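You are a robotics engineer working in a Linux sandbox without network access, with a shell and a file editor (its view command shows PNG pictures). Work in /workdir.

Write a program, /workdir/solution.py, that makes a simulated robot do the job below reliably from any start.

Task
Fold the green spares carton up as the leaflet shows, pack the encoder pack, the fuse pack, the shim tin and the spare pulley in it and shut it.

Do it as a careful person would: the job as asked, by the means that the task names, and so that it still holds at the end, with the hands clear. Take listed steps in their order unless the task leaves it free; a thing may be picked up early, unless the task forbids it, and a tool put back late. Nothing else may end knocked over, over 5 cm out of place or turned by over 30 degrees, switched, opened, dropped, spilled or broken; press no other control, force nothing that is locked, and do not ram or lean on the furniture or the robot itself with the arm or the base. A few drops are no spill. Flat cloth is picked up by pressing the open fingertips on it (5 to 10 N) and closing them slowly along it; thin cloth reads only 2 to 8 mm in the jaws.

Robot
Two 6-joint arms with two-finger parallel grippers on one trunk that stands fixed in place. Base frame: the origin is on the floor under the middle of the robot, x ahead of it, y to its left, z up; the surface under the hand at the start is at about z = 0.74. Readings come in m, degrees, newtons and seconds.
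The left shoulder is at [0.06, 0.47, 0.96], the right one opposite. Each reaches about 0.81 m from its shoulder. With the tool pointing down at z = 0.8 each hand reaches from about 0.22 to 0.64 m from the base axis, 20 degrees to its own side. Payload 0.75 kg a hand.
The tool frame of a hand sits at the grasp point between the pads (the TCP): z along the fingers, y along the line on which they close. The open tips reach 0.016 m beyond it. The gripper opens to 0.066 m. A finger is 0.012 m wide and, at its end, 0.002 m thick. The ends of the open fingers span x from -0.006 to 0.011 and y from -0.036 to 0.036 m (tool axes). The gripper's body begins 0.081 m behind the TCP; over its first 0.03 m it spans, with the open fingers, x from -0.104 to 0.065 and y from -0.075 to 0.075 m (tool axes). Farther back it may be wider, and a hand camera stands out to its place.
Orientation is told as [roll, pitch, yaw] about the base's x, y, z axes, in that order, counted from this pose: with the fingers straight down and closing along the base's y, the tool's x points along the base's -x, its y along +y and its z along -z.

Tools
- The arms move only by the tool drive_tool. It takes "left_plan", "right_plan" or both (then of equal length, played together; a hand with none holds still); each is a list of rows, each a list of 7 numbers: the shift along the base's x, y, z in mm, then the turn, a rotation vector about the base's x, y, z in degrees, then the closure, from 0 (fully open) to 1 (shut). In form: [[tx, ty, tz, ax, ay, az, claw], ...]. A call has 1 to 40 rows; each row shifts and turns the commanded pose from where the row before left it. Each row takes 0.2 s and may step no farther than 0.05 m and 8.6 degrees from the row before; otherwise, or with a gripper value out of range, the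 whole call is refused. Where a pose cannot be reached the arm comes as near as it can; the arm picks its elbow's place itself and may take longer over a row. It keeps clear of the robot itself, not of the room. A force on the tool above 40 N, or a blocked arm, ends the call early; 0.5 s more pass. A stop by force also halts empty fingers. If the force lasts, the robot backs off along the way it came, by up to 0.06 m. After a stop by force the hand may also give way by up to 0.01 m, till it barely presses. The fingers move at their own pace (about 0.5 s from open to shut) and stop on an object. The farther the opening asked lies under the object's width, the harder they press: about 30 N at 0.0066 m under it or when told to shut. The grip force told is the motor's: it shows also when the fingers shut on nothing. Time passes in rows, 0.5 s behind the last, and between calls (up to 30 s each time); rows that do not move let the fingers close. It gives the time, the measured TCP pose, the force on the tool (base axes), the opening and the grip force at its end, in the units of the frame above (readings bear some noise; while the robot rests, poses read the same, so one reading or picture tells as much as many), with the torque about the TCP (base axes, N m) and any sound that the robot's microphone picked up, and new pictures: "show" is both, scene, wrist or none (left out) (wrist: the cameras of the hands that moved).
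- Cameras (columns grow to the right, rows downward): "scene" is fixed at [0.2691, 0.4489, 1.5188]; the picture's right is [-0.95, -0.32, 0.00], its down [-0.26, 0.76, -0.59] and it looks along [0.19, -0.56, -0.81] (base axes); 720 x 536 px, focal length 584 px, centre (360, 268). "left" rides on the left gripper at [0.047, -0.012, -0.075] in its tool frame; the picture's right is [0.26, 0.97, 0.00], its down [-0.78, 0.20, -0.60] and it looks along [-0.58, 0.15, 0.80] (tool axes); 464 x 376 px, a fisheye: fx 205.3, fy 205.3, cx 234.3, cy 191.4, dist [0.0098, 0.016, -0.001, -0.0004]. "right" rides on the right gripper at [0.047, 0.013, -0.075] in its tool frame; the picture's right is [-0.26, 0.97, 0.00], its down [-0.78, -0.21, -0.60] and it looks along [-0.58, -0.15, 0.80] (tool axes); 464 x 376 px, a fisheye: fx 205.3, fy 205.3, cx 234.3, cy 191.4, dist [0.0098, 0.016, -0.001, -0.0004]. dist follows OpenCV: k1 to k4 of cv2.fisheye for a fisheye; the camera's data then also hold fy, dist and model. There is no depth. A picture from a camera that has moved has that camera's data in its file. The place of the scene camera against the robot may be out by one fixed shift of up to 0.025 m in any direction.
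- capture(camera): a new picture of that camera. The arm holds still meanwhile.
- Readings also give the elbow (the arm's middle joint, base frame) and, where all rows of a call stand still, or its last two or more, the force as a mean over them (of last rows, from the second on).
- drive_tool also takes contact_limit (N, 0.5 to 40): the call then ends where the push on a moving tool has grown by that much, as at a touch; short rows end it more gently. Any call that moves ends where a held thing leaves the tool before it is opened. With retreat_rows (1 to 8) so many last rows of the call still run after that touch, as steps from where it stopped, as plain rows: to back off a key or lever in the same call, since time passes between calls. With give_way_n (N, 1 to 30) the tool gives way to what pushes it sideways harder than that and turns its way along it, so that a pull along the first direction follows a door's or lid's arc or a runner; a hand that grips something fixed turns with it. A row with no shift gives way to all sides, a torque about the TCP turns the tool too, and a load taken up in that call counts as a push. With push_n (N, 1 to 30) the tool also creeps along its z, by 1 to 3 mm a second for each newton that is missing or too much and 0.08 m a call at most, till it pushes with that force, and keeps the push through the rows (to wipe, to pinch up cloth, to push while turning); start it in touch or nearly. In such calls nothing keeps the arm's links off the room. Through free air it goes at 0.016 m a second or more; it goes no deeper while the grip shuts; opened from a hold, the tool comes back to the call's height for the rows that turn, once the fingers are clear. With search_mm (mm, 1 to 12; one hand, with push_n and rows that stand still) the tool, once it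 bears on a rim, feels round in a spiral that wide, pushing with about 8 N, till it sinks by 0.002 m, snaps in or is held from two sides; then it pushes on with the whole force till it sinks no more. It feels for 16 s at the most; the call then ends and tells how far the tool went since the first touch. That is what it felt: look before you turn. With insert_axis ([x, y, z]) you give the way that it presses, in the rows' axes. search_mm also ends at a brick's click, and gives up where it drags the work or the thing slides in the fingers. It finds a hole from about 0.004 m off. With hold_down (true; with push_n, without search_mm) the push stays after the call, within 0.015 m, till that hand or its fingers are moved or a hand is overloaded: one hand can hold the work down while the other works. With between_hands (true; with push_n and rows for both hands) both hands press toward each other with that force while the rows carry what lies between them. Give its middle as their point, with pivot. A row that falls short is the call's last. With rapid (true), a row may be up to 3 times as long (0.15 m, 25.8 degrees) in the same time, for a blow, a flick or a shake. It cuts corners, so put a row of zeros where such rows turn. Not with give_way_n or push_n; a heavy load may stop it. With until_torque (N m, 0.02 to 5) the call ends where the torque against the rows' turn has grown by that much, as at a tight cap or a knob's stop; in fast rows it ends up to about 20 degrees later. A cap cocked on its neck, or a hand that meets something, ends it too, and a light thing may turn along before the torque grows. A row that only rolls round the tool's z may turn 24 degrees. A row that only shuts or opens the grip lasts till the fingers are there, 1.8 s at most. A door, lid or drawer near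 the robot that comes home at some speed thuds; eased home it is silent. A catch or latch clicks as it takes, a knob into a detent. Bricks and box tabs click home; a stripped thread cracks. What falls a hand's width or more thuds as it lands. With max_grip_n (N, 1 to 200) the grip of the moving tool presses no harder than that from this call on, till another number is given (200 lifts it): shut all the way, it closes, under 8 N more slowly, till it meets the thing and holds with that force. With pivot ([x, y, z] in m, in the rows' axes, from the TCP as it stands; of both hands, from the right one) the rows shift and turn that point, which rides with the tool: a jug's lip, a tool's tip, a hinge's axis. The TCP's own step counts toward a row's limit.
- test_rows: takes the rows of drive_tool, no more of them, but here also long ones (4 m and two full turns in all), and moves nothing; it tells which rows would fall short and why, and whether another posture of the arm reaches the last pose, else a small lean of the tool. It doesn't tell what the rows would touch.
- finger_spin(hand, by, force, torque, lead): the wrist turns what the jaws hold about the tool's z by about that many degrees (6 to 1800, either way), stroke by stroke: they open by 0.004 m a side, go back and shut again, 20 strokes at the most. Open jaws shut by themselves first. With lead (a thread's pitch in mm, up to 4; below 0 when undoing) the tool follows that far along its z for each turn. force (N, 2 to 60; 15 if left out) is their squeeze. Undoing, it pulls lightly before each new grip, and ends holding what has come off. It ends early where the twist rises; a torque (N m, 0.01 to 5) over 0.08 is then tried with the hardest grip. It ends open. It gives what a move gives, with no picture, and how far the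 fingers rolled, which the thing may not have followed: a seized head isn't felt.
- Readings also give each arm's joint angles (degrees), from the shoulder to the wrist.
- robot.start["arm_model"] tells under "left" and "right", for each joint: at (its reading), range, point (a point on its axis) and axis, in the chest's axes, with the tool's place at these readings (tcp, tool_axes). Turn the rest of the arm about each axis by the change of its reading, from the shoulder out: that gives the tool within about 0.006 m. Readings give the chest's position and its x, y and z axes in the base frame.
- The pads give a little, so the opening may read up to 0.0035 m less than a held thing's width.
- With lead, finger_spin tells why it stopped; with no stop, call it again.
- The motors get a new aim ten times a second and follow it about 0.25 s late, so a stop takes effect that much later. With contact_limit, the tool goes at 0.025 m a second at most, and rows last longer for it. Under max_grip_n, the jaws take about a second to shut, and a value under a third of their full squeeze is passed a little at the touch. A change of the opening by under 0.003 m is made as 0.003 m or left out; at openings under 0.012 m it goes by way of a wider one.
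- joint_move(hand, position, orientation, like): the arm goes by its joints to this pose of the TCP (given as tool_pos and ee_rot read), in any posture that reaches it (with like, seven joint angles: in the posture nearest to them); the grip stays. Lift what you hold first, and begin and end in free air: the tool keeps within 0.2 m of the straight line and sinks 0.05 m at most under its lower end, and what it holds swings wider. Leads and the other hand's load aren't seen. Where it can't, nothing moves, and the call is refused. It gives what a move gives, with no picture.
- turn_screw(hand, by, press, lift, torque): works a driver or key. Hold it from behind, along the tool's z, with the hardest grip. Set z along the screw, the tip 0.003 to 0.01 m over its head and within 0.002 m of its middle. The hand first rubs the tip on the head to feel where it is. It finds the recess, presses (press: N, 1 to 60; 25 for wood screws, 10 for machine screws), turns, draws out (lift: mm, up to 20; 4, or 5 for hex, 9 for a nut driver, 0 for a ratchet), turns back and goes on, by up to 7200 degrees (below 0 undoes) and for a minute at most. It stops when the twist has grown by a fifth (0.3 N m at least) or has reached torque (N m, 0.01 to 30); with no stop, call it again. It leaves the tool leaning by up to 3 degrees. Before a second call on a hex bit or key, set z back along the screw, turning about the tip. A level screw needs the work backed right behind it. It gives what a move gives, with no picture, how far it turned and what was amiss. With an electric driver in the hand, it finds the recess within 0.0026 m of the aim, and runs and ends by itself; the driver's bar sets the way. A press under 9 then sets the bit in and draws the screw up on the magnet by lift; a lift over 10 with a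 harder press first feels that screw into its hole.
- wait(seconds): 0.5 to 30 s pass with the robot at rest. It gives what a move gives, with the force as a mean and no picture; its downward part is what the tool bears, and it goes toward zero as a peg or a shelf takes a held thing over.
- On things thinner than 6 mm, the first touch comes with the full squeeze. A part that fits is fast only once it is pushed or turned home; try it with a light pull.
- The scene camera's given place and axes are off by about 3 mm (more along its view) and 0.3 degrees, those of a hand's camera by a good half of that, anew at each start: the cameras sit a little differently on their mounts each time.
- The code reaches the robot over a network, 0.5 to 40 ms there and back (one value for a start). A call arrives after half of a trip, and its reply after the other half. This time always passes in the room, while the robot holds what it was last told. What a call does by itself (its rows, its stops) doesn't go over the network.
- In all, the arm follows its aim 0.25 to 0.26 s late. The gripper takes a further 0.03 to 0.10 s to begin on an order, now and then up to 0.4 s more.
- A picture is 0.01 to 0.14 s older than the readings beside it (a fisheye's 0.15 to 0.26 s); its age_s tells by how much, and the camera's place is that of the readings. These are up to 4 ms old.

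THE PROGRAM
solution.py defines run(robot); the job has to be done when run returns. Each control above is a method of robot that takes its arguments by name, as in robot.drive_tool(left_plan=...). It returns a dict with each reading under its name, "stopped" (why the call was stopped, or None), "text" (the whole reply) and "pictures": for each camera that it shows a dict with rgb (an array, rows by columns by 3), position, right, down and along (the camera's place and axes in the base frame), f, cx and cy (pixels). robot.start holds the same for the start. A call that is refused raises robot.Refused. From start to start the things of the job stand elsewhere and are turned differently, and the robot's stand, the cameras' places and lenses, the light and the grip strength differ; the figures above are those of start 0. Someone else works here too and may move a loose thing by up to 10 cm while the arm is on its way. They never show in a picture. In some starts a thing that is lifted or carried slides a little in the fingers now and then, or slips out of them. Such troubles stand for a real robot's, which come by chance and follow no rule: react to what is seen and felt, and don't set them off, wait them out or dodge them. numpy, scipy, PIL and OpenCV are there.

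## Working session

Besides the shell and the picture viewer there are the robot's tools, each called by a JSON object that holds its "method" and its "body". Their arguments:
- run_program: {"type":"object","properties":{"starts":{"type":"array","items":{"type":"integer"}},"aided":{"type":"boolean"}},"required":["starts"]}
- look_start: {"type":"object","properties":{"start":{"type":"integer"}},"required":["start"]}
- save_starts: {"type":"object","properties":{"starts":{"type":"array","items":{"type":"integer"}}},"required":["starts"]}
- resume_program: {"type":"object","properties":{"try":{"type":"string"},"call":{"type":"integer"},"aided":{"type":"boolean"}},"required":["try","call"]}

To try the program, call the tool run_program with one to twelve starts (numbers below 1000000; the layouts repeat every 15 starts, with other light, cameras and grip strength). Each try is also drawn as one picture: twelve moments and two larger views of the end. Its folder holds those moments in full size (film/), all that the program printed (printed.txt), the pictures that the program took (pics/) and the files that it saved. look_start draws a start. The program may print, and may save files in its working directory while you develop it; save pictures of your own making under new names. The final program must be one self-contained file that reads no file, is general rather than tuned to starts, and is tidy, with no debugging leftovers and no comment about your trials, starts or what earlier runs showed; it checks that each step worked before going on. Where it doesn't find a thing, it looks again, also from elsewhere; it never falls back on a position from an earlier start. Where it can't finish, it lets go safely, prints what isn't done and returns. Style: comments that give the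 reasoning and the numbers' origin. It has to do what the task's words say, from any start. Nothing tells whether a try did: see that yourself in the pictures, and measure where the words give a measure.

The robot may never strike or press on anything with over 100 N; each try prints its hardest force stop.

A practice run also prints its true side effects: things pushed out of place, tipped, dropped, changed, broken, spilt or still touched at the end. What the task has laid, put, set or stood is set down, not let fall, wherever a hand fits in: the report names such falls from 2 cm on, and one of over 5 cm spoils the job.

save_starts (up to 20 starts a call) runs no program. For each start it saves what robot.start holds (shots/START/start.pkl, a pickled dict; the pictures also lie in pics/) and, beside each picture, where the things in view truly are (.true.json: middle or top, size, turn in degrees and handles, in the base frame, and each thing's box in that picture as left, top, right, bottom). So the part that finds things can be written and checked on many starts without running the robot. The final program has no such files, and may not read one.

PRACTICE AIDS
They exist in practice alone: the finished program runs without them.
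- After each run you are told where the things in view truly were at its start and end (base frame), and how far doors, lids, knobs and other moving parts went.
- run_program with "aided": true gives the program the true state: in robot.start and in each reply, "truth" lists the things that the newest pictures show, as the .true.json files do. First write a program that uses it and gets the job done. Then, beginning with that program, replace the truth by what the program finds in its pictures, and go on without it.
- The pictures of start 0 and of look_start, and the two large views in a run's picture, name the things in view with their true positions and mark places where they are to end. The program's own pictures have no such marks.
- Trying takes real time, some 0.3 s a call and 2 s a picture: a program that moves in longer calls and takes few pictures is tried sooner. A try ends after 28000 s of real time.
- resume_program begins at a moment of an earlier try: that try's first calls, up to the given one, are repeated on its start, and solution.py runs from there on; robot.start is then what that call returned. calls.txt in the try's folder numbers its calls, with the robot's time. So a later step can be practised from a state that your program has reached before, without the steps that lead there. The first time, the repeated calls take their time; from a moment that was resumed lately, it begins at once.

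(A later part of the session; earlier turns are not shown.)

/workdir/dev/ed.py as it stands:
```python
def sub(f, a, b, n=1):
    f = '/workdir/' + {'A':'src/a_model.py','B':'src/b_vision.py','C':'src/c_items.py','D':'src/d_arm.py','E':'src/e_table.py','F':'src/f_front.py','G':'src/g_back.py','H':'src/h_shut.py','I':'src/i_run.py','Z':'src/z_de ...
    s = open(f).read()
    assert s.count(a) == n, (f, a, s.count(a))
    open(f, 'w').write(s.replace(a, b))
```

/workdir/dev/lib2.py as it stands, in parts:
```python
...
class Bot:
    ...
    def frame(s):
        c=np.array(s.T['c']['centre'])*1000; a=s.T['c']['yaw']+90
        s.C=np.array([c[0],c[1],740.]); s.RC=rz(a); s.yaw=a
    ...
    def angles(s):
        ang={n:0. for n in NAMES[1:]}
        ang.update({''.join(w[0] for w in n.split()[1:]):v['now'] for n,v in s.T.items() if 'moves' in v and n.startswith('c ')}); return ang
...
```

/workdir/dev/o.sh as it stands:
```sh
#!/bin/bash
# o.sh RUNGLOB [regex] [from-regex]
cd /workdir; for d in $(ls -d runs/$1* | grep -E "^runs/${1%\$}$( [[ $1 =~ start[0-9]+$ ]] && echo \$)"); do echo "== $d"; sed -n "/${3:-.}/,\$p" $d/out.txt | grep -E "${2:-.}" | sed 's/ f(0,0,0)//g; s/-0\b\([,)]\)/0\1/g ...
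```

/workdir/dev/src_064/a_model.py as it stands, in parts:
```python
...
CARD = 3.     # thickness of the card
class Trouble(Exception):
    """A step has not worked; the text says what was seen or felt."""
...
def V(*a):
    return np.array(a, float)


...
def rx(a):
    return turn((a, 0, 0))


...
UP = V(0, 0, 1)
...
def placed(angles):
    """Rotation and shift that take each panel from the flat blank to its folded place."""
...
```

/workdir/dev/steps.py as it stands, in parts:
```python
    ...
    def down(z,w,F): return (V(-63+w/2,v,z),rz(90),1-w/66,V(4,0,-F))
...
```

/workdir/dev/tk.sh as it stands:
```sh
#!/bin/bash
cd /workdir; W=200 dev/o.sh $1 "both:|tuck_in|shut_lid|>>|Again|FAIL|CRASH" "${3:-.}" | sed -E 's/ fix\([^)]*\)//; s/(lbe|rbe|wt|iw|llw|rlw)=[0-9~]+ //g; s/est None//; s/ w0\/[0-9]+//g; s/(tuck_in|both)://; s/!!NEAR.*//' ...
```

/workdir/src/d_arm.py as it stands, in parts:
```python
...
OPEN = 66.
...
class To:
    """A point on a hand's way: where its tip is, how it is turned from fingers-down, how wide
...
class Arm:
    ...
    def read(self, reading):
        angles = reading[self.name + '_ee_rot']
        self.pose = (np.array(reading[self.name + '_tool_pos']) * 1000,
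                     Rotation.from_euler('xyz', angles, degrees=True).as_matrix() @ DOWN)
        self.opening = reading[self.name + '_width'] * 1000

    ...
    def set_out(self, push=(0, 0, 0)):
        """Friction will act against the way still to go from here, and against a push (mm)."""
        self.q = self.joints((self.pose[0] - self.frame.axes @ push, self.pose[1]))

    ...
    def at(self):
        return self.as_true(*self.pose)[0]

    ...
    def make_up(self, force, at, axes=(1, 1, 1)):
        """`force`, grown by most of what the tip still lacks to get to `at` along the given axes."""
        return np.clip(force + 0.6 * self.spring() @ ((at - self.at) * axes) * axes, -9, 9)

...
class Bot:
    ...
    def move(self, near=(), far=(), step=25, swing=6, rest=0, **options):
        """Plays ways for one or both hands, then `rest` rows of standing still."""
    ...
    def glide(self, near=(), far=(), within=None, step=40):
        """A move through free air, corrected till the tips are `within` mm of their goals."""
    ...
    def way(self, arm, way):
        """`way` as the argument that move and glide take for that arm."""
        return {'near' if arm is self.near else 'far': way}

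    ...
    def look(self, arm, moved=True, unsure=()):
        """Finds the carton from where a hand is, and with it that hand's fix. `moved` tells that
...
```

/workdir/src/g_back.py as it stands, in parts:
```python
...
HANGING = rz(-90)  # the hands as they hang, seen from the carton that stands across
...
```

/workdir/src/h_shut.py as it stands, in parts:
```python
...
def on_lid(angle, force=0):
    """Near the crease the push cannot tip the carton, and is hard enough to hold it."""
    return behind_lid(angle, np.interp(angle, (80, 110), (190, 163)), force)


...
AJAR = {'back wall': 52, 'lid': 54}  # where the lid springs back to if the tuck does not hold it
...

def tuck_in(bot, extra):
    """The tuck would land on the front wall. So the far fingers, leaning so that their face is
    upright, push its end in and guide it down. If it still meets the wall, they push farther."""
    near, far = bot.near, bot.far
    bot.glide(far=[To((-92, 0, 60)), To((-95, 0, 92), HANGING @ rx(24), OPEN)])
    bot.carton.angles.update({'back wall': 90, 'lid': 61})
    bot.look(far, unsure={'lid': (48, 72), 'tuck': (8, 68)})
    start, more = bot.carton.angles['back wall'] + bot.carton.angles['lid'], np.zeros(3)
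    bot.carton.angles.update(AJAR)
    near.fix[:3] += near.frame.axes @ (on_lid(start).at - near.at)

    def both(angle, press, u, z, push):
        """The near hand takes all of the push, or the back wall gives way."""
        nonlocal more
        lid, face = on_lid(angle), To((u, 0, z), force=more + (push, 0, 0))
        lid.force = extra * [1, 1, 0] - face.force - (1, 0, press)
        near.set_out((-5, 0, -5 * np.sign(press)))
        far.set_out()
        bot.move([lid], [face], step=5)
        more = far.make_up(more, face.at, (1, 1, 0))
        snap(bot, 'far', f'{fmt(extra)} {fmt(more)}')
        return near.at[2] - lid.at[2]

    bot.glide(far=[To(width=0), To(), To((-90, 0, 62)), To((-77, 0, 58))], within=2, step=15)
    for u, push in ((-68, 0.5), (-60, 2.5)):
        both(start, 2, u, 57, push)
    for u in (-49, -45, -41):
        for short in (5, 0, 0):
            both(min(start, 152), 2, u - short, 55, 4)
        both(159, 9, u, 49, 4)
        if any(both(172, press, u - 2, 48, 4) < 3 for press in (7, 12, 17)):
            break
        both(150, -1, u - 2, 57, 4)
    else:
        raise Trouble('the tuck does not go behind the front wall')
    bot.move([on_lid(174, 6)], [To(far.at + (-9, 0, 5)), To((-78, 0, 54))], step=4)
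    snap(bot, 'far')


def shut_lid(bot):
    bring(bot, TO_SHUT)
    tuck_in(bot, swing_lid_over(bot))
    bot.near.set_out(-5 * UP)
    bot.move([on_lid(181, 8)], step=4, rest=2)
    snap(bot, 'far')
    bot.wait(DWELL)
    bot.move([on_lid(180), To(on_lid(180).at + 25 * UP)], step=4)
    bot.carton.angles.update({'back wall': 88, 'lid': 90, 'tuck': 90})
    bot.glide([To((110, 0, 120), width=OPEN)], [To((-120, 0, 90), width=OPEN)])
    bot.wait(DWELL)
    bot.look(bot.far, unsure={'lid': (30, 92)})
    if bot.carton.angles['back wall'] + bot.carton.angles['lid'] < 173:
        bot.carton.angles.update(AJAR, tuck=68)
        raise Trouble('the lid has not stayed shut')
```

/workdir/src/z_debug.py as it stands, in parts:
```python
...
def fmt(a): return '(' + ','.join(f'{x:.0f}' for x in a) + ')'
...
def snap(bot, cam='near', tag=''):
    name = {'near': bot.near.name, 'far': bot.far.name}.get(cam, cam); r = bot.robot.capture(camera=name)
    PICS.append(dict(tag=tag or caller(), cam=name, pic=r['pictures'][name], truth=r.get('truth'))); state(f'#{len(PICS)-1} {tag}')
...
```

```bash
cd /workdir; dev/tk.sh 069 60 "tuck_in" | cut -c1-230; ls dev; cat dev/m.sh
```

```text
== runs/069_start13
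[948] 1920 R(-95,0,92) e(-0.1,-0.1,0.1) F(1,-1,-5) w66/0 
   >> #2 1922 r m0.74 true (390,-24,89) est (-0.4,0.8,-0.3)  bw=91 l=61 lf=64
[950] 1939 R(-77,0,58) e(0.3,-0.1,0.1) F(-5,4,2) 
[951] 1934 L(9,-4,75) e(-1.6,-4.0,1.1) f(-2,-2,-2) F(-1,-2,3) R(-71,-1,56) e(-3.1,-0.7,-1.3) F(-7,6,1) 
   >> #3 (0,-2,1) (2,-1,0) true (392,-27,89)   bw=91 l=60 lf=68
[952] 1934 L(9,-5,76) e(-1.9,-4.6,1.9) f(-6,-1,-2) F(7,1,6) R(-65,-2,54) e(-5.2,-2.2,-2.8) f(5,-1,0) F(-12,6,-1) 
   >> #4 (0,-2,1) (5,-3,0) true (393,-28,89)   bw=91 l=59 lf=82
[953] 1934 L(2,1,79) e(-8.9,1.3,5.3) f(-11,0,-2) F(5,-4,4) R(-59,3,54) e(7.2,2.7,-0.8) f(9,-3,0) F(4,-7,-8) 
   >> #5 (0,-2,1) (1,0,0) true (387,-36,90)   bw=91 l=55 lf=106
[954] 1934 L(3,1,80) e(-7.7,1.3,5.6) f(-6,-2,-2) F(6,4,6) R(-58,3,56) e(3.2,2.9,0.6) f(5,0,0) F(-4,2,-6) 
   >> #6 (0,-2,1) (0,0,0) true (387,-36,90)   bw=90 l=56 lf=106
[954] 1934 L(3,1,80) e(-8.0,0.7,5.6) f(-5,-2,-2) F(1,0,7) R(-59,2,55) e(2.2,2.1,0.5) f(4,0,0) F(0,-1,-5) 
   >> #7 (0,-2,1) (-1,0,0) true (387,-37,90)   bw=90 l=55 lf=105
[956] 1934 L(3,0,74) e(-5.0,0.1,6.9) f(-4,-2,-9) F(2,1,14) R(-62,1,46) e(-0.9,1.3,-3.3) f(3,0,0) F(-2,0,0) 
   >> #8 (0,-2,1) (0,-1,0) true (388,-37,90)   bw=86 l=65 lf=100
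[957] 1934 L(-3,-2,74) e(-6.8,-1.5,18.8) f(-6,-1,-7) F(15,9,23) R(-66,-1,44) e(-2.9,-0.5,-3.9) f(4,-1,0) F(-1,-4,-3) 
   >> #9 (0,-2,1) (2,-3,0) true (389,-38,90)   bw=91 l=60 lf=103
[958] 1934 L(-4,-2,74) e(-8.2,-2.2,18.7) f(-8,0,-12) F(16,6,27) R(-66,-1,44) e(-2.9,-1.3,-3.6) f(6,-3,0) F(-1,-3,-12) 
   >> #10 (0,-2,1) (4,-3,0) true (390,-39,90)   bw=91 l=60 lf=104
[959] 1934 L(-4,-2,74) e(-8.5,-2.2,18.7) f(-9,1,-17) F(12,-1,31) R(-66,-1,44) e(-3.1,-1.3,-3.8) f(8,-3,0) F(-9,2,-14) 
   >> #11 (0,-2,1) (6,-4,0) true (390,-39,90)   bw=91 l=60 lf=104
[960] 1934 L(-5,13,86) e(-16.7,12.7,11.0) f(-11,2,1) F(-2,-7,-2) R(-51,3,62) e(12.2,3.4,5.1) f(10,-4,0) F(-2,1,-6) 
   >> #12 (0,-2,1) (-2,0,0) true (381,-46,95)   bw=89 l=51 lf=127
[961] 1934 L(5,1,81) e(-6.0,0.6,6.7) f(-3,-2,-2) F(5,7,6) R(-53,-2,56) e(-0.2,-1.7,0.7) f(2,0,0) F(-8,5,2) 
   >> #13 (0,-2,1) (-3,1,0) true (389,-40,91)   bw=82 l=62 lf=109
[962] 1934 L(8,-3,80) e(-3.1,-3.0,5.9) f(-2,-3,-2) F(3,6,6) R(-51,-2,54) e(-2.7,-2.0,-0.5) f(1,1,0) F(-8,5,0) 
   >> #14 (0,-2,1) (-2,1,0) true (390,-39,90)   bw=80 l=64 lf=111
[963] 1934 L(8,-3,80) e(-3.1,-3.0,5.8) f(-4,-3,-2) F(5,4,6) R(-50,-2,54) e(-2.4,-1.9,-0.9) f(2,1,0) F(-9,5,0) 
   >> #15 (0,-2,1) (-1,0,0) true (390,-39,90)   bw=80 l=64 lf=111
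[964] 1934 L(5,-3,77) e(-2.9,-3.2,9.1) f(-5,-3,-9) F(8,6,17) R(-49,-2,48) e(-0.8,-1.7,-0.6) f(3,0,0) F(-7,0,2) 
   >> #16 (0,-2,1) (-1,1,0) true (390,-39,90)   bw=82 l=66 lf=118
[965] 1934 L(-1,-4,74) e(-5.2,-3.6,19.0) f(-4,-3,-7) F(12,10,23) R(-57,-2,43) e(-7.0,-2.0,-4.9) f(3,1,0) F(-1,-6,-10) 
   >> #17 (0,-2,1) (4,-2,0) true (390,-39,90)   bw=88 l=64 lf=114
[966] 1934 L(-2,-4,75) e(-6.1,-3.8,19.6) f(-9,-1,-12) F(18,7,28) R(-57,-2,44) e(-7.2,-2.4,-4.0) f(8,-2,0) F(-18,8,-11) 
   >> #18 (0,-2,1) (8,-4,0) true (390,-39,90)   bw=89 l=62 lf=115
[967] 1934 L(-3,-4,78) e(0.0,0.0,0.0) F(-2,-1,1) R(-58,-3,44) e(0.0,0.0,0.0) F(-3,4,1) STOP stopped in row 2 (left hand): the force on the tool passed
Again Trying to shut the lid: stopped in row 2 (left hand): the force on the tool passed its limit at 41 N (the readings are from after the stop); the
FAIL gave up: shut the lid 2197
b.sh
dry.py
e1.py
e10.py
e2.py
e3.py
e4.py
e5.py
e6.py
e7.py
e8.py
e9.py
ed.py
fake.py
geo.py
itemev.py
lay.py
lib0.py
lib1.py
lib2.py
m.sh
map.py
mont.py
o.sh
rl.py
s.sh
src_064
src_yaw0
steps.py
t1.py
t10.py
t11.py
t12.py
t13.py
t14.py
t15.py
t2.py
t3.py
t4.py
t5.py
t6.py
t7.py
t8.py
t9.py
tk.sh
vis0.py
vis1.py
x1.py
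x2.py
x3.py
x4.py
x5.py
#!/bin/bash
# dev build: src + debug + main given as text or file
cd /workdir; cat src/[a-y]_*.py src/z_debug.py > solution.py; if [ -f "dev/$1" ]; then cat dev/$1 >> solution.py; else echo -e "def main(bot):\n    $1" >> solution.py; fi; python3 -m py_compile solution.py
```

```bash
cd /workdir; python3 - <<'E'
s=open('src/h_shut.py').read()
a=s.index('def tuck_in'); b=s.index('def shut_lid')
new='''def tuck_in(bot, extra):
    """The tuck would land on the front wall. So the far fingers, leaning so that their face is
    upright, push its end in and guide it down. If it still meets the wall, they push farther."""
    near, far = bot.near, bot.far
    bot.glide(far=[To((-92, 0, 60)), To((-95, 0, 92), HANGING @ rx(27), OPEN)])
    bot.carton.angles.update({'back wall': 90, 'lid': 61})
    bot.look(far, unsure={'lid': (48, 72), 'tuck': (8, 68)})
    near.fix[:3] += near.frame.axes @ (on_lid(bot.carton.angles['back wall'] + bot.carton.angles['lid']).at - near.at)
    bot.carton.angles.update(AJAR)
    extra, more = extra * [1, 1, 0], np.zeros(3)

    def slope():
        return 160 + 1.05 * (on_lid(160).at[2] - near.at[2])

    def at_end(angle, u):
        """The tip 7 mm under the tuck's end, which catches on the finger from 20 mm up."""
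        Q, t = placed({'back wall': 90, 'lid': angle - 90})['lid']
        crease = Q @ V(218, 0, CARD / 2) + t
        return V(u, 0, max(48, crease[2] - np.sqrt(35 ** 2 - min(crease[0] - u - 3, 28) ** 2) - 7))

    def both(angle, press, u, push):
        """The near hand takes all of the push, or the back wall gives way."""
        nonlocal extra, more
        lid, face = on_lid(angle), To(at_end((angle + slope()) / 2, u), force=more + (push, 0, 0))
        lid.force = extra - (push, 0, press)
        near.set_out(-5 * np.sign(press) * UP)
        far.set_out()
        bot.move([lid], [face], step=5)
        extra, more = near.make_up(extra, on_lid(slope()).at, (1, 1, 0)), far.make_up(more, face.at, (1, 1, 0))
        snap(bot, 'far', f'{fmt(extra)} {fmt(more)} {slope():.0f}')

    def lid_goes_down(u):
        press = 6
        while press < 20 and slope() < 169:
            before = slope()
            both(before + 5, press, u, 4)
            press += 4 * (slope() < before + 2)
        return slope() >= 169

    bot.glide(far=[To(width=0), To(), To((-90, 0, 68)), To(at_end(slope(), -77))], within=2, step=15)
    for u, push in ((-70, 0), (-65, 1), (-60, 2.5)):
        both(153, 2, u, push)
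    for u in DEPTHS:
        for short in (5, 0, 0):
            both(153, 2, u - short, 4)
        if lid_goes_down(u - 1):
            break
        both(152, -1, u - 1, 4)
    else:
        raise Trouble('the tuck does not go behind the front wall')
    bot.move([on_lid(174, 6)], [To(far.at + (-9, 0, 5)), To((-78, 0, 54))], step=4)
    snap(bot, 'far')


'''
s=s[:a]+'DEPTHS = -49, -45, -41\n\n\n'+new+s[b:]
open('src/h_shut.py','w').write(s)
E
dev/m.sh "job(bot, tries=1)"
```

```text
(no output)
```

{"method": "resume_program", "body": {"try": "064_start13", "call": 519, "aided": true}}

```text
start 13: the program ran to its end; ended at 1022 s after 61 calls; force stops 0; side effects: none; picture: runs/070_start13/film.png
truly, at the start (base frame, m): green spares carton middle [0.401, -0.005, 0.741], turned -90.0 degrees; encoder pack middle [0.282, 0.165, 0.749], turned -58.0 degrees; green spares carton inside top [0.403, -0.005, 0.743], turned -90.0 degrees; fuse pack middle [0.343, -0.231, 0.749], turned -85.0 degrees; shim tin middle [0.512, -0.162, 0.749], turned 178.0 degrees; spare pulley middle [0.508, 0.212, 0.748], turned -80.0 degrees; green spares carton left front ear middle [0.315, 0.108, 0.741], turned to -0.0 degrees (shut 90.0, open 0.0); green spares carton left side middle [0.4, 0.109, 0.741], turned to 0.0 degrees (shut 90.0, open 0.0); green spares carton front wall middle [0.318, -0.005, 0.741], turned to -0.0 degrees (shut 90.0, open 0.0); green spares carton wall top middle [0.293, -0.005, 0.741], turned to -0.0 degrees (shut 90.0, open 0.0); green spares carton inner wall middle [0.269, -0.005, 0.741], turned to 0.0 degrees (shut 90.0, open 0.0); green spares carton left back ear middle [0.483, 0.109, 0.741], turned to 0.0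 degrees (shut 90.0, open 0.0); green spares carton right front ear middle [0.316, -0.118, 0.741], turned to -0.0 degrees (shut 90.0, open 0.0); green spares carton right side middle [0.402, -0.118, 0.741], turned to 0.0 degrees (shut 90.0, open 0.0); yellow tray middle [0.405, 0.32, 0.752], turned -180.0 degrees; green spares carton back wall middle [0.484, -0.004, 0.741], turned to -0.0 degrees (shut 90.0, open 0.0)
truly, at the end (base frame, m): green spares carton middle [0.389, -0.025, 0.741], turned -1.0 degrees; green spares carton inside top [0.389, -0.024, 0.743], turned -1.0 degrees; green spares carton wall top middle [0.388, -0.084, 0.785], turned to 81.7 degrees (shut 90.0, open 0.0); green spares carton front wall middle [0.388, -0.087, 0.763], turned to 89.4 degrees (shut 90.0, open 0.0); green spares carton inner wall middle [0.388, -0.08, 0.764], turned to 97.3 degrees (shut 90.0, open 0.0); green spares carton lid flap middle [0.388, -0.075, 0.761], turned to 83.7 degrees (shut 90.0, open 0.0); yellow tray middle [0.405, 0.32, 0.752], turned -180.0 degrees; scrap tray middle [0.505, -0.32, 0.754], turned -90.0 degrees; green spares carton lid middle [0.389, -0.018, 0.781], turned to 95.8 degrees (shut 90.0, open 0.0); green spares carton back wall middle [0.39, 0.037, 0.763], turned to 87.3 degrees (shut 90.0, open 0.0); green spares carton right side middle [0.48, -0.027, 0.763], turned to 91.7 degrees (shut 90.0, open 0.0); green spares carton left side middle [0.298, -0.024, 0.763], turned to 91.7 degrees (shut 90.0, open 0.0); green spares carton left lid wing middle [0.304, -0.019, 0.765], turned to 96.2 degrees (shut 90.0, open 0.0); green wheel middle [0.455, -0.48, 0.901], turned -90.0 degrees; roller spacer middle [0.455, -0.48, 0.92], turned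 -90.0 degrees; roller bearing middle [0.455, -0.48, 0.937], turned -90.0 degrees
truly, parts that move: green spares carton left front ear turns from 90 (shut) to 0 (open) degrees: -0 at the start, -0 to -0 on the way, -0 at the end; green spares carton left side turns from 90 (shut) to 0 (open) degrees: 0 at the start, 0 to 91.7 on the way, 91.7 at the end; green spares carton front wall turns from 90 (shut) to 0 (open) degrees: -0 at the start, -0 to 89.4 on the way, 89.4 at the end; green spares carton wall top turns from 90 (shut) to 0 (open) degrees: -0 at the start, -0 to 81.7 on the way, 81.7 at the end; green spares carton inner wall turns from 90 (shut) to 0 (open) degrees: 0 at the start, 0 to 97.3 on the way, 97.3 at the end; green spares carton left back ear turns from 90 (shut) to 0 (open) degrees: 0 at the start, 0 to 91.4 on the way, 89.5 at the end; green spares carton right front ear turns from 90 (shut) to 0 (open) degrees: -0 at the start, -0 to -0 on the way, -0 at the end; green spares carton right side turns from 90 (shut) to 0 (open) degrees: 0 at the start, 0 to 91.7 on the way, 91.7 at the end
```

```bash
cd /workdir; dev/tk.sh 070 70 "tuck_in" | cut -c1-230
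```

```text
== runs/070_start13
[948] 1923 R(-95,0,92) e(0.0,-0.2,0.0) F(0,0,-5) w66/0 
   >> #2 1925 r m0.69 true (389,-23,88) est (0.6,0.1,0.2)  bw=91 l=62 lf=65
[950] 1958 R(-77,-1,62) e(-0.3,-1.1,0.1) F(-5,5,2) 
[951] 1946 L(12,-3,71) e(1.7,-3.4,-2.0) f(-2,-3,-2) F(-7,-7,-3) R(-71,0,62) e(-1.2,0.5,-0.8) F(-5,5,1) 
   >> #3 (-3,-3,0) (1,-1,0) 156 true (389,-23,88)   bw=90 l=59 lf=65
[952] 1946 L(12,-3,71) e(1.8,-3.5,-2.4) f(-4,-3,-2) F(1,0,3) R(-65,0,59) e(-0.3,0.3,-0.5) f(2,-1,0) F(-7,7,1) 
   >> #4 (-4,-3,0) (2,-1,0) 156 true (389,-23,88)   bw=90 l=60 lf=72
[953] 1946 L(12,-4,71) e(1.8,-3.7,-1.7) f(-6,-3,-2) F(6,1,5) R(-59,0,56) e(0.7,-0.1,-0.0) f(4,-1,0) F(-6,2,1) 
   >> #5 (-4,-3,0) (1,-1,0) 155 true (390,-24,88)   bw=91 l=58 lf=85
[954] 1946 L(9,-3,74) e(-1.0,-3.5,0.9) f(-8,-3,-2) F(8,2,2) R(-52,1,55) e(2.1,0.8,1.2) f(5,-1,0) F(-9,4,0) 
   >> #6 (-1,0,0) (0,0,0) 153 true (389,-28,88)   bw=91 l=56 lf=104
[955] 1946 L(10,-3,73) e(-0.6,-2.9,0.5) f(-5,0,-2) F(1,-3,5) R(-50,1,54) e(-0.7,1.5,-1.3) f(4,0,0) F(-9,6,0) 
   >> #7 (2,2,0) (1,-1,0) 153 true (388,-28,88)   bw=90 l=57 lf=107
[956] 1946 L(10,-3,73) e(-0.4,-2.9,0.6) f(-2,2,-2) F(-4,-8,6) R(-48,1,54) e(0.9,1.4,-1.2) f(5,-1,0) F(-9,6,0) 
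   >> #8 (4,4,0) (1,-1,0) 153 true (388,-28,88)   bw=90 l=57 lf=109
[957] 1946 L(12,-3,69) e(3.4,-2.6,0.9) f(0,4,-6) F(6,2,11) R(-47,1,50) e(2.7,1.1,-0.5) f(5,-1,0) F(-3,-1,1) 
   >> #9 (3,3,0) (-1,-1,0) 157 true (388,-28,88)   bw=86 l=66 lf=108
[958] 1946 L(10,-1,64) e(3.1,-1.3,-1.0) f(-1,3,-6) F(7,1,9) R(-49,2,47) e(0.7,2.2,-1.2) f(3,-1,0) F(-2,1,1) 
   >> #10 (0,1,0) (0,-1,0) 163 true (388,-27,88)   bw=86 l=71 lf=108
[959] 1946 L(7,-1,61) e(1.8,-0.6,1.8) f(-4,1,-6) F(11,4,12) R(-51,2,46) e(-1.3,2.1,-2.2) f(4,-1,0) F(-12,8,-1) 
   >> #11 (-1,1,0) (2,-3,0) 166 true (387,-27,88)   bw=89 l=71 lf=110
[960] 1946 L(5,-2,61) e(1.0,-2.1,4.6) f(-5,1,-6) F(13,5,13) R(-52,0,46) e(-1.9,-0.2,-1.7) f(6,-3,0) F(-12,6,-3) 
   >> #12 (1,2,0) (4,-4,0) 166 true (389,-28,88)   bw=90 l=70 lf=110
[960] 1946 L(5,-3,61) e(0.7,-3.1,4.6) f(-3,2,-10) F(7,-2,18) R(-53,-2,47) e(-2.7,-1.6,-1.4) f(8,-4,0) F(-13,6,-9) 
   >> #13 (3,4,0) (5,-5,0) 166 true (390,-28,89)   bw=91 l=70 lf=110
[962] 1946 L(8,-3,56) e(3.6,-2.8,-0.6) f(-1,4,-14) F(3,-5,18) R(-52,-5,48) e(-1.8,-4.6,-0.4) f(9,-5,0) F(-8,1,-8) 
   >> #14 (1,3,0) (4,-3,0) 172 true (390,-28,89)   bw=86 l=81 lf=106
[964] 1969 L(7,-1,49) e(3.6,-1.5,-4.4) f(-1,0,-6) F(2,-1,6) R(-78,0,53) e(0.3,-0.1,-0.8) F(6,-6,-4) 
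   >> #15  true (389,-25,89)   bw=88 l=86 lf=92
[965] shut_lid:1977 L(7,-1,41) e(4.1,-0.9,-5.7) f(0,0,-8) F(2,0,8) 
   >> #16  true (389,-25,89)   bw=88 l=96 lf=84
[977] shut_lid:1980 L(5,1,69) e(1.2,1.3,-3.2) F(0,0,-6) 
[979] shut_lid:1982 L(111,-1,120) e(0.6,-0.6,0.2) F(-6,-8,-4) w66/0 R(-121,0,90) e(-0.9,-0.3,-0.2) F(4,-4,-5) w66/0 
   >> #17 shut_lid:1984 r m0.89 true (389,-25,89) est (2.0,0.3,-0.1)  bw=87 l=96~92 lf=84~90
   >> #18 end true (389,-25,89)   bw=87 l=96 lf=84
   >> #19 end+30 true (389,-25,89)   bw=87 l=96 lf=84
```

```bash
cd /workdir; python3 - <<'E'
exec(open('/workdir/dev/ed.py').read())
sub('H','''        return 160 + 1.05 * (on_lid(160).at[2] - near.at[2])''','''        """The lid's, to some 4 degrees. It rises by 2 as the hand gives under the push."""
        return 158 + 1.05 * (on_lid(160).at[2] - near.at[2])''')
sub('H','''"""The tip 7 mm under''','''"""The tip 5 mm under''')
sub('H','** 2) - 7))','** 2) - 5))')
sub('H','''        nonlocal extra, more
''','''        nonlocal extra
''')
sub('H','''        lid.force = extra - (push, 0, press)''','''        lid.force = extra - (0.7 * push, 0, press)''')
sub('H','''        extra, more = near.make_up(extra, on_lid(slope()).at, (1, 1, 0)), far.make_up(more, face.at, (1, 1, 0))
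        snap(bot, 'far', f'{fmt(extra)} {fmt(more)} {slope():.0f}')
''','''        extra = near.make_up(extra, on_lid(slope() + 2).at, (1, 1, 0))
        snap(bot, 'far', f'{fmt(extra)} {fmt(more)} {slope():.0f}')
        return face.at

    def push_in(*steps):
        nonlocal more
        for u, push in steps:
            more = far.make_up(more, both(154, 3, u, push), (1, 1, 0))
''')
sub('H','''        while press < 20 and slope() < 169:
            before = slope()
            both(before + 5, press, u, 4)
            press += 4 * (slope() < before + 2)
        return slope() >= 169
''','''        while press < 20 and (before := slope()) < 172:
            both(before + 7, press, u - max(0, before - 164), 4)  # once the tuck is in, the fingers make way
            press += 4 * (slope() < before + 2)
        return slope() >= 172
''')
sub('H','''    for u, push in ((-70, 0), (-65, 1), (-60, 2.5)):
        both(153, 2, u, push)
    for u in DEPTHS:
        for short in (5, 0, 0):
            both(153, 2, u - short, 4)
''','''    push_in((-70, 0), (-65, 1), (-60, 2.5))
    for u in DEPTHS:
        push_in((u - 5, 4), (u, 4), (u, 4))
''')
sub('H','on_lid(174, 6)','on_lid(176, 6)')
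E
python3 --version; dev/m.sh "job(bot)"; sed -n 1,400p src/e_table.py
```

```text
Python 3.13.15

# ---------------------------------------------------------------- laying the table out

# Places for the left fingertips to look down from (x, y, lean away from the robot). From the
# first the two cameras see all but what the fingers hide; the others look behind them.
LOOKOUTS = [(350, 190, 0), (470, 110, 10), (330, 290, 0), (480, 250, 15), (280, 110, 0)]
LOOKOUT_HEIGHT = 240  # over the tallest thing on the table, the 210 mm roller


def anchor(carton, views):
    """A view only tells where the carton is from that hand, whose yaw may be 4 degrees out. The
    line between the two hands is known better, so all is moved to where they need least fixing."""
    k = [0, 1, 5]
    levers = [np.array([[1, 0, -y], [0, 1, x], [0, 0, 1]])
              for x, y in (np.radians(view.tcp[:2] - carton.pose[:2]) for view in views)]
    by = np.linalg.lstsq(np.vstack([A / view.trust[k, None] for A, view in zip(levers, views)]),
                         np.concatenate([((view.guess - view.fix) / view.trust)[k] for view in views]), rcond=None)[0]
    carton.pose += by
    for A, view in zip(levers, views):
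        view.fix[k] += A @ by


def survey(bot, wanted=(), unsure=()):
    """Looks down with both hands till the carton and the wanted items have been seen."""
    missing, carton = set(wanted), None
    for x, y, lean in LOOKOUTS:
        bot.use(1)
        for arm in bot.arms:
            arm.tip = BETWEEN
        bot.glide(*([To((*arm.at[:2], max(arm.at[2], LOOKOUT_HEIGHT - 60))),
                     To((x, y * arm.side, LOOKOUT_HEIGHT), ry(-lean), OPEN)] for arm in bot.arms))
        views = [bot.view(arm) for arm in bot.arms]
        for arm, view in zip(bot.arms, views):
            if not arm.mount.any():
                arm.mount = mount_error(view, arm.pose[1], arm.opening)
                view.mount = arm.pose[1] @ arm.mount
        guess = (carton or bot.carton or Carton((400, 0, 0))).copy()
        if carton is None:
            search(guess, views, (120, 120, 42) if bot.carton and (x, y, lean) == LOOKOUTS[0] else (144, 204, 90))
        shown = []
        for view in views:
            found = locate(carton or guess, view, (3, 3, 1) if carton else (30, 30, 10), unsure)
            if found is None:
                view.fix = view.guess
            else:
                carton = bot.carton = found
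                shown.append(view)
        if len(shown) == 2:
            anchor(carton, shown)
        for arm, view in zip(bot.arms, views):
            arm.fix = view.fix
            missing -= set(bot.table.take_in(view, arm.side))
        if carton and not missing:
            return
    raise Trouble('not found: ' + ', '.join(sorted(missing) + ['the carton'] * (carton is None)))


# Where the carton is folded (x, y, yaw), and the room that it and the hands need there: toward the
# robot, away from it, to the right and to the left. Both arms reach all of its front there.
TO_FOLD = (395, 0, 0), 145, 215, 185, 185


# Outermost points of a hand's body in tool axes: the rail's ends and both cameras.
BODY = np.array([(x, y, -78) for x in (-15, 25) for y in (-75, 75)]
                + [(x, y, z) for x, z in ((66, -72), (66, -105), (-105, -90), (-105, -140)) for y in (-28, 28)])


def within_reach(arm, at, R):
    """Whether a hand can stand there, 25 mm short of its full reach, with its body over the
    trays and clear of the robot's platform (x < 172, up to 90 mm over the table)."""
    p, tool = arm.as_read(V(*at), R)
    q = inverse(arm.shoulder, p, tool, V(-50 * arm.side, 20, 80, 0, 80, 0))
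    body = p + BODY @ tool.T - TABLE * UP
    return (in_range(q) and 40 < q[2] < 165 and q[1] < 62 and 15 < q[4] and abs(q[5]) < 160
            and body[:, 2].min() > 35 and np.all((body[:, 0] > 185) | (body[:, 2] > 102)))


Grasp = namedtuple('Grasp', 'arm name yaw lean width')
GRASP_HEIGHT = 5  # of the fingertips over an item's foot
CARRIED = GRASP_HEIGHT + 40  # over the trays' rims
ITEM_GRIP = 8     # N: many times an item's weight, and light on the card packs
PACKING_LEAN = -12  # keeps the hand's cameras off the open lid


def choose_grasp(bot, name, to_pack):
    """The most upright grasp that has room for the fingers, across the narrow side if it can be.
    To go in the carton it has to be across that side and at the packing lean, or it is None."""
    pose, (length, width, _) = bot.table.items[name], ITEMS[name]
    room, options = room_round(bot.table.taken(but=name)), []
    for arm in bot.arms:
        for by in range(0, 360, 90 if length > width else 15):
            yaw, span = wrap(pose[2] + by), length if by % 180 else width
            fingers = pose[:2] + np.outer((1, -1), rz(yaw)[:2, 1]) * (span / 2 + 15)
            tight = max(0, 20 - room[cell(fingers)].min())
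            cost = abs(yaw + 20 * arm.side) / 60 + 4 * (span > width) + tight + 6 * (arm.side * pose[1] < 0)
            if abs(yaw) < 150 and (not to_pack or span == width and tight < 10):
                options += [(cost + abs(lean) / 8, Grasp(arm, name, yaw, lean, span))
                            for lean in ([PACKING_LEAN] if to_pack else range(-36, 37, 12))]
    for _, grasp in sorted(options, key=lambda option: option[0]):
        if all(within_reach(grasp.arm, (*pose[:2], z), rz(grasp.yaw) @ ry(grasp.lean)) for z in (GRASP_HEIGHT, 80)):
            return grasp
    if not to_pack:
        raise Trouble(f'the {name} is out of reach')
    return None


def over(xy, z, yaw, lean, width=None):
    """Fingers that lean reach a little past the item's middle, so that their pads lie on it."""
    return To(V(*xy[:2], z) - rz(yaw)[:, 0] * 7 * sind(lean), rz(yaw) @ ry(lean), width)


def transfer(bot, arm, to, height=110):
    """Brings an empty hand to a place by way of a height that clears the open carton's walls."""
    there = V(*to.at)
    bot.glide(**bot.way(arm, [To((*arm.at[:2], max(arm.at[2], height))),
                              To((*there[:2], max(there[2], height)), to.R, to.width), to]))


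def pick_up(bot, name, to_pack=False):
    """Takes an item in the fingers, looking at it from close by first. Returns the grasp."""
    bot.use(1)
    for _ in range(4):
        pose, grasp = bot.table.items[name], choose_grasp(bot, name, to_pack) or choose_grasp(bot, name, False)
        arm, _, yaw, lean, width = grasp
        arm.tip = BETWEEN
        transfer(bot, arm, over(pose, 60, yaw, lean, OPEN))
        view = bot.view(arm)
        seen = find_item(view, colours(view), name, pose, 140)
        if seen is None:
            survey(bot, [name])
            continue
        turned = wrap(seen[2] - pose[2], 180) if 'pack' in name else 0
        bot.table.items[name] = seen
        if norm(seen[:2] - pose[:2]) < 22 and abs(turned) < 15:
            break
    else:
        raise Trouble(f'the {name} is not where it was seen')
    arm.fix, yaw = view.fix, yaw + turned
    bot.glide(**bot.way(arm, [over(seen, 27, yaw, lean, min(OPEN, width + 22))]), within=2)
    bot.move(**bot.way(arm, [over(seen, GRASP_HEIGHT, yaw, lean)]), step=8, rest=1)
    if arm.at[2] > GRASP_HEIGHT + 7:
        raise Trouble(f'the fingers do not get down beside the {name}')
    bot.move(**bot.way(arm, [To(width=0)]), rest=4, max_grip_n=ITEM_GRIP)
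    arm.load = grasp._replace(yaw=yaw)
    check_held(arm.load)
    return arm.load


def is_held(grasp):
    return grasp.width - 6 < grasp.arm.opening < grasp.width + 4  # the pads give by up to 3.5 mm


def check_held(grasp):
    if not is_held(grasp):
        raise Trouble(f'the {grasp.name} is not in the fingers')


def set_down(bot, grasp, xy, yaw, floor, gap):
    """Lowers the held item on to a surface and lets go by `gap` only when it stands there."""
    arm = grasp.arm
    bot.glide(**bot.way(arm, [over(xy, floor + GRASP_HEIGHT + 24, yaw, grasp.lean)]), within=2, step=15)
    check_held(grasp)
    down = over(xy, floor + GRASP_HEIGHT - 1, yaw, grasp.lean)
    down.force = -2 * UP
    bot.move(**bot.way(arm, [down]), step=6, rest=2)
    if arm.at[2] > down.at[2] + 10:
        raise Trouble(f'the {grasp.name} does not get down')
    bot.move(**bot.way(arm, [To(width=min(OPEN, arm.opening + gap))]), rest=2, max_grip_n=200)
    arm.load = None
    bot.move(**bot.way(arm, [To(arm.at + 25 * arm.as_true(*arm.goal)[1][:, 2])]), step=10)


def kept_clear(bot):
    """The lane that the hands work in and all that the blank sweeps on its way there."""
    taken = (abs(MAP[..., 1] - bot.place[1]) < 200).astype('u1')
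    for share in np.linspace(0, 1, 8):
        pose = bot.carton.pose + share * (bot.place - bot.carton.pose)
        for panel in PANELS.values():
            paint(taken, pose[:2] + np.array(panel.outline) @ rz(pose[2])[:2, :2].T)
    return taken


def in_the_way(bot, name):
    return room_round(kept_clear(bot))[cell(bot.table.items[name])] < 35


def lay_aside(bot, grasp):
    """Puts the held item on the nearest free spot from which it can be packed, square to the robot."""
    arm, name, pose = grasp.arm, grasp.name, bot.table.items[grasp.name]
    lane, room = room_round(kept_clear(bot)), room_round(bot.table.taken(but=name) | (1 - bot.table.seen))
    x, y = MAP[::6, ::6, 0], MAP[::6, ::6, 1]
    cost = norm(MAP[::6, ::6] - pose[:2]) + 20 * np.maximum(0, 65 - room[::6, ::6])
    cost[(lane[::6, ::6] < 48) | (x < bot.table.edge() + 50) | (y * arm.side < 0) | (abs(y) > 360)] = np.inf
    square_on = 0 if grasp.width == ITEMS[name][1] else 90
    yaw = grasp.yaw - wrap(grasp.yaw - square_on, 180) if 'pack' in name else grasp.yaw
    spots = MAP[::6, ::6].reshape(-1, 2)[np.argsort(cost, None)[:np.isfinite(cost).sum()]]
    spot, yaw = next(((s, w) for s in spots for w in (yaw, grasp.yaw)
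                      if within_reach(arm, (*s, GRASP_HEIGHT), rz(w) @ ry(grasp.lean))
                      and all(within_reach(arm, (s[0] + off, s[1], z), ry(PACKING_LEAN))
                              for off in (-8, 20) for z in (GRASP_HEIGHT, 80))),
                     (pose[:2], grasp.yaw))
    bot.glide(**bot.way(arm, [over(pose, CARRIED, grasp.yaw, grasp.lean), over(spot, CARRIED, yaw, grasp.lean)]), step=22)
    set_down(bot, grasp, spot, yaw, 0, 18)
    bot.table.items[name] = V(*spot, pose[2] + yaw - grasp.yaw)
    if in_the_way(bot, name):
        raise Trouble(f'there is no free spot for the {name}')


def make_room(bot):
    """Lays aside the items that lie where the carton is to be folded. Someone may move one
    meanwhile, so it ends with a look that finds none there."""
    for _ in range(4):
        survey(bot, ITEMS)
        if bot.place is None:
            bot.place = bot.table.station(*TO_FOLD)
        names = [name for name in ITEMS if in_the_way(bot, name)]
        if not names:
            return
        for name in names:
            lay_aside(bot, pick_up(bot, name))
    raise Trouble('the items do not stay aside')


# ---------------------------------------------------------------- holding the carton

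SLANT = rx(-45)             # near hand: the lower finger can slide under a flap
PRESS = rx(30) @ rz(-90)    # far hand: both fingertips down, the body out of the way


def press_down(bot, at, force, width=None, R=None):
    """Sets the far fingertips on card that lies on the table, wherever they meet it."""
    arm = bot.far
    bot.glide(far=[To(V(*at) + 9 * UP, R, width)], within=2.5)
    bot.move(far=[To(at, force=-6 * UP)], step=5, rest=1)
    for _ in range(3):
        here = arm.at
        arm.settle()
        bot.move(far=[To(force=-force * UP)], rest=1)
        if here[2] - arm.at[2] < 2:
            break
    if abs(arm.at[2] - at[2]) > 9:
        raise Trouble('the holding fingers do not rest on the card')
    bot.holder = Holder(arm, force, force / 2)


def hold(bot, u, v, force=14, look=True, yaw=0, width=OPEN):
    """The far hand presses the carton on the table. While the carton lies tilted on a finger
    it cannot be measured, and the hand's last fix for this attitude is used."""
    arm = bot.far
    arm.tip = BETWEEN
    way = [To((u, v - 10, 90), rz(yaw) @ PRESS, OPEN), To((u, v, 35 if width == OPEN else 55))]
    if look:
        bot.approach(arm, way)
        arm.hold_fix = arm.fix
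    else:
        arm.fix = arm.hold_fix
        bot.glide(far=way)
    bot.move(far=[To(width=width)])
    press_down(bot, (u, v, CARD), force)


def let_go(bot, height=90):
    """The holder takes its force off before it rises, so that it doesn't drag the carton."""
    if bot.holder:
        bot.holder, here = None, bot.far.at
        bot.far.settle()
        bot.move(far=[To(here)] + [To(width=30), To(), To()] * (bot.far.width == 0) + [To(here + 9 * UP)], step=3)
        bot.glide(far=[To(V(*here[:2], height) - V(0, 10, 0))])


def park(bot, arm):
    """The way up and out to an arm's own side of the place, clear of the open lid."""
    f, arm.tip = arm.frame, BETWEEN
    there = f.axes.T @ (V(bot.place[0], bot.place[1] + arm.side * 200, TABLE + 150) - f.origin)
    return [To((*arm.at[:2], max(arm.at[2], 110))), To(there, f.axes.T @ rx(-30 * arm.side) @ f.mirror, OPEN)]


def work_from(bot, side):
    """Makes the hand on that side the near one, with both hands out of each other's way."""
    let_go(bot)
    bot.use(side, on_carton=True)
    bot.glide(park(bot, bot.near), park(bot, bot.far))


def slide(bot, pose):
    """Slides the flat blank to a pose; fingertips grip the card better than the table does. It
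    takes both hands, for it pivots under one."""
    for side in (1, -1):
        bot.use(side, on_carton=True)
        hold(bot, 0, -85, 9, yaw=10 - side * bot.carton.pose[2] / 2)  # the wrist is near the end of its roll
    arms, old, new = (bot.near, bot.far), bot.near.frame, Frame(pose, bot.side)
    R = old.axes.T @ new.axes
    ends = [To(old.axes.T @ (new.origin - old.origin) + R @ arm.at, R @ arm.as_true(*arm.goal)[1]) for arm in arms]
    for arm, end in zip(arms, ends):
        end.force = 3 * (end.at - arm.at) / max(norm(end.at - arm.at), 10) - 9 * UP
    for _ in range(3):
        bot.move(*([end] for end in ends), step=10, swing=3, rest=1)
        short = [(end.at - arm.at) * [1, 1, 0] for arm, end in zip(arms, ends)]
        if norm(short).max() < 4:
            break
        for arm, end, gap in zip(arms, ends, short):
            end.force[:2] = np.clip(end.force + 0.7 * arm.spring() @ gap, -8, 8)[:2]
    bot.carton.pose, bot.holder = pose.copy(), None
    bot.use(bot.side, on_carton=True)
    bot.move(*([To(arm.at), To(arm.at + 12 * UP)] for arm in arms), step=4)
    bot.glide(*([To(arm.at + 60 * UP)] for arm in arms))
    bot.look(bot.far)


def lay_out(bot):
    for _ in range(4):
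        if norm(bot.carton.pose[:2] - bot.place[:2]) < 12 and abs(bot.carton.pose[2]) < 3:
            return
        work_from(bot, 1)
        slide(bot, bot.place)
    raise Trouble('the blank does not slide into place')
```

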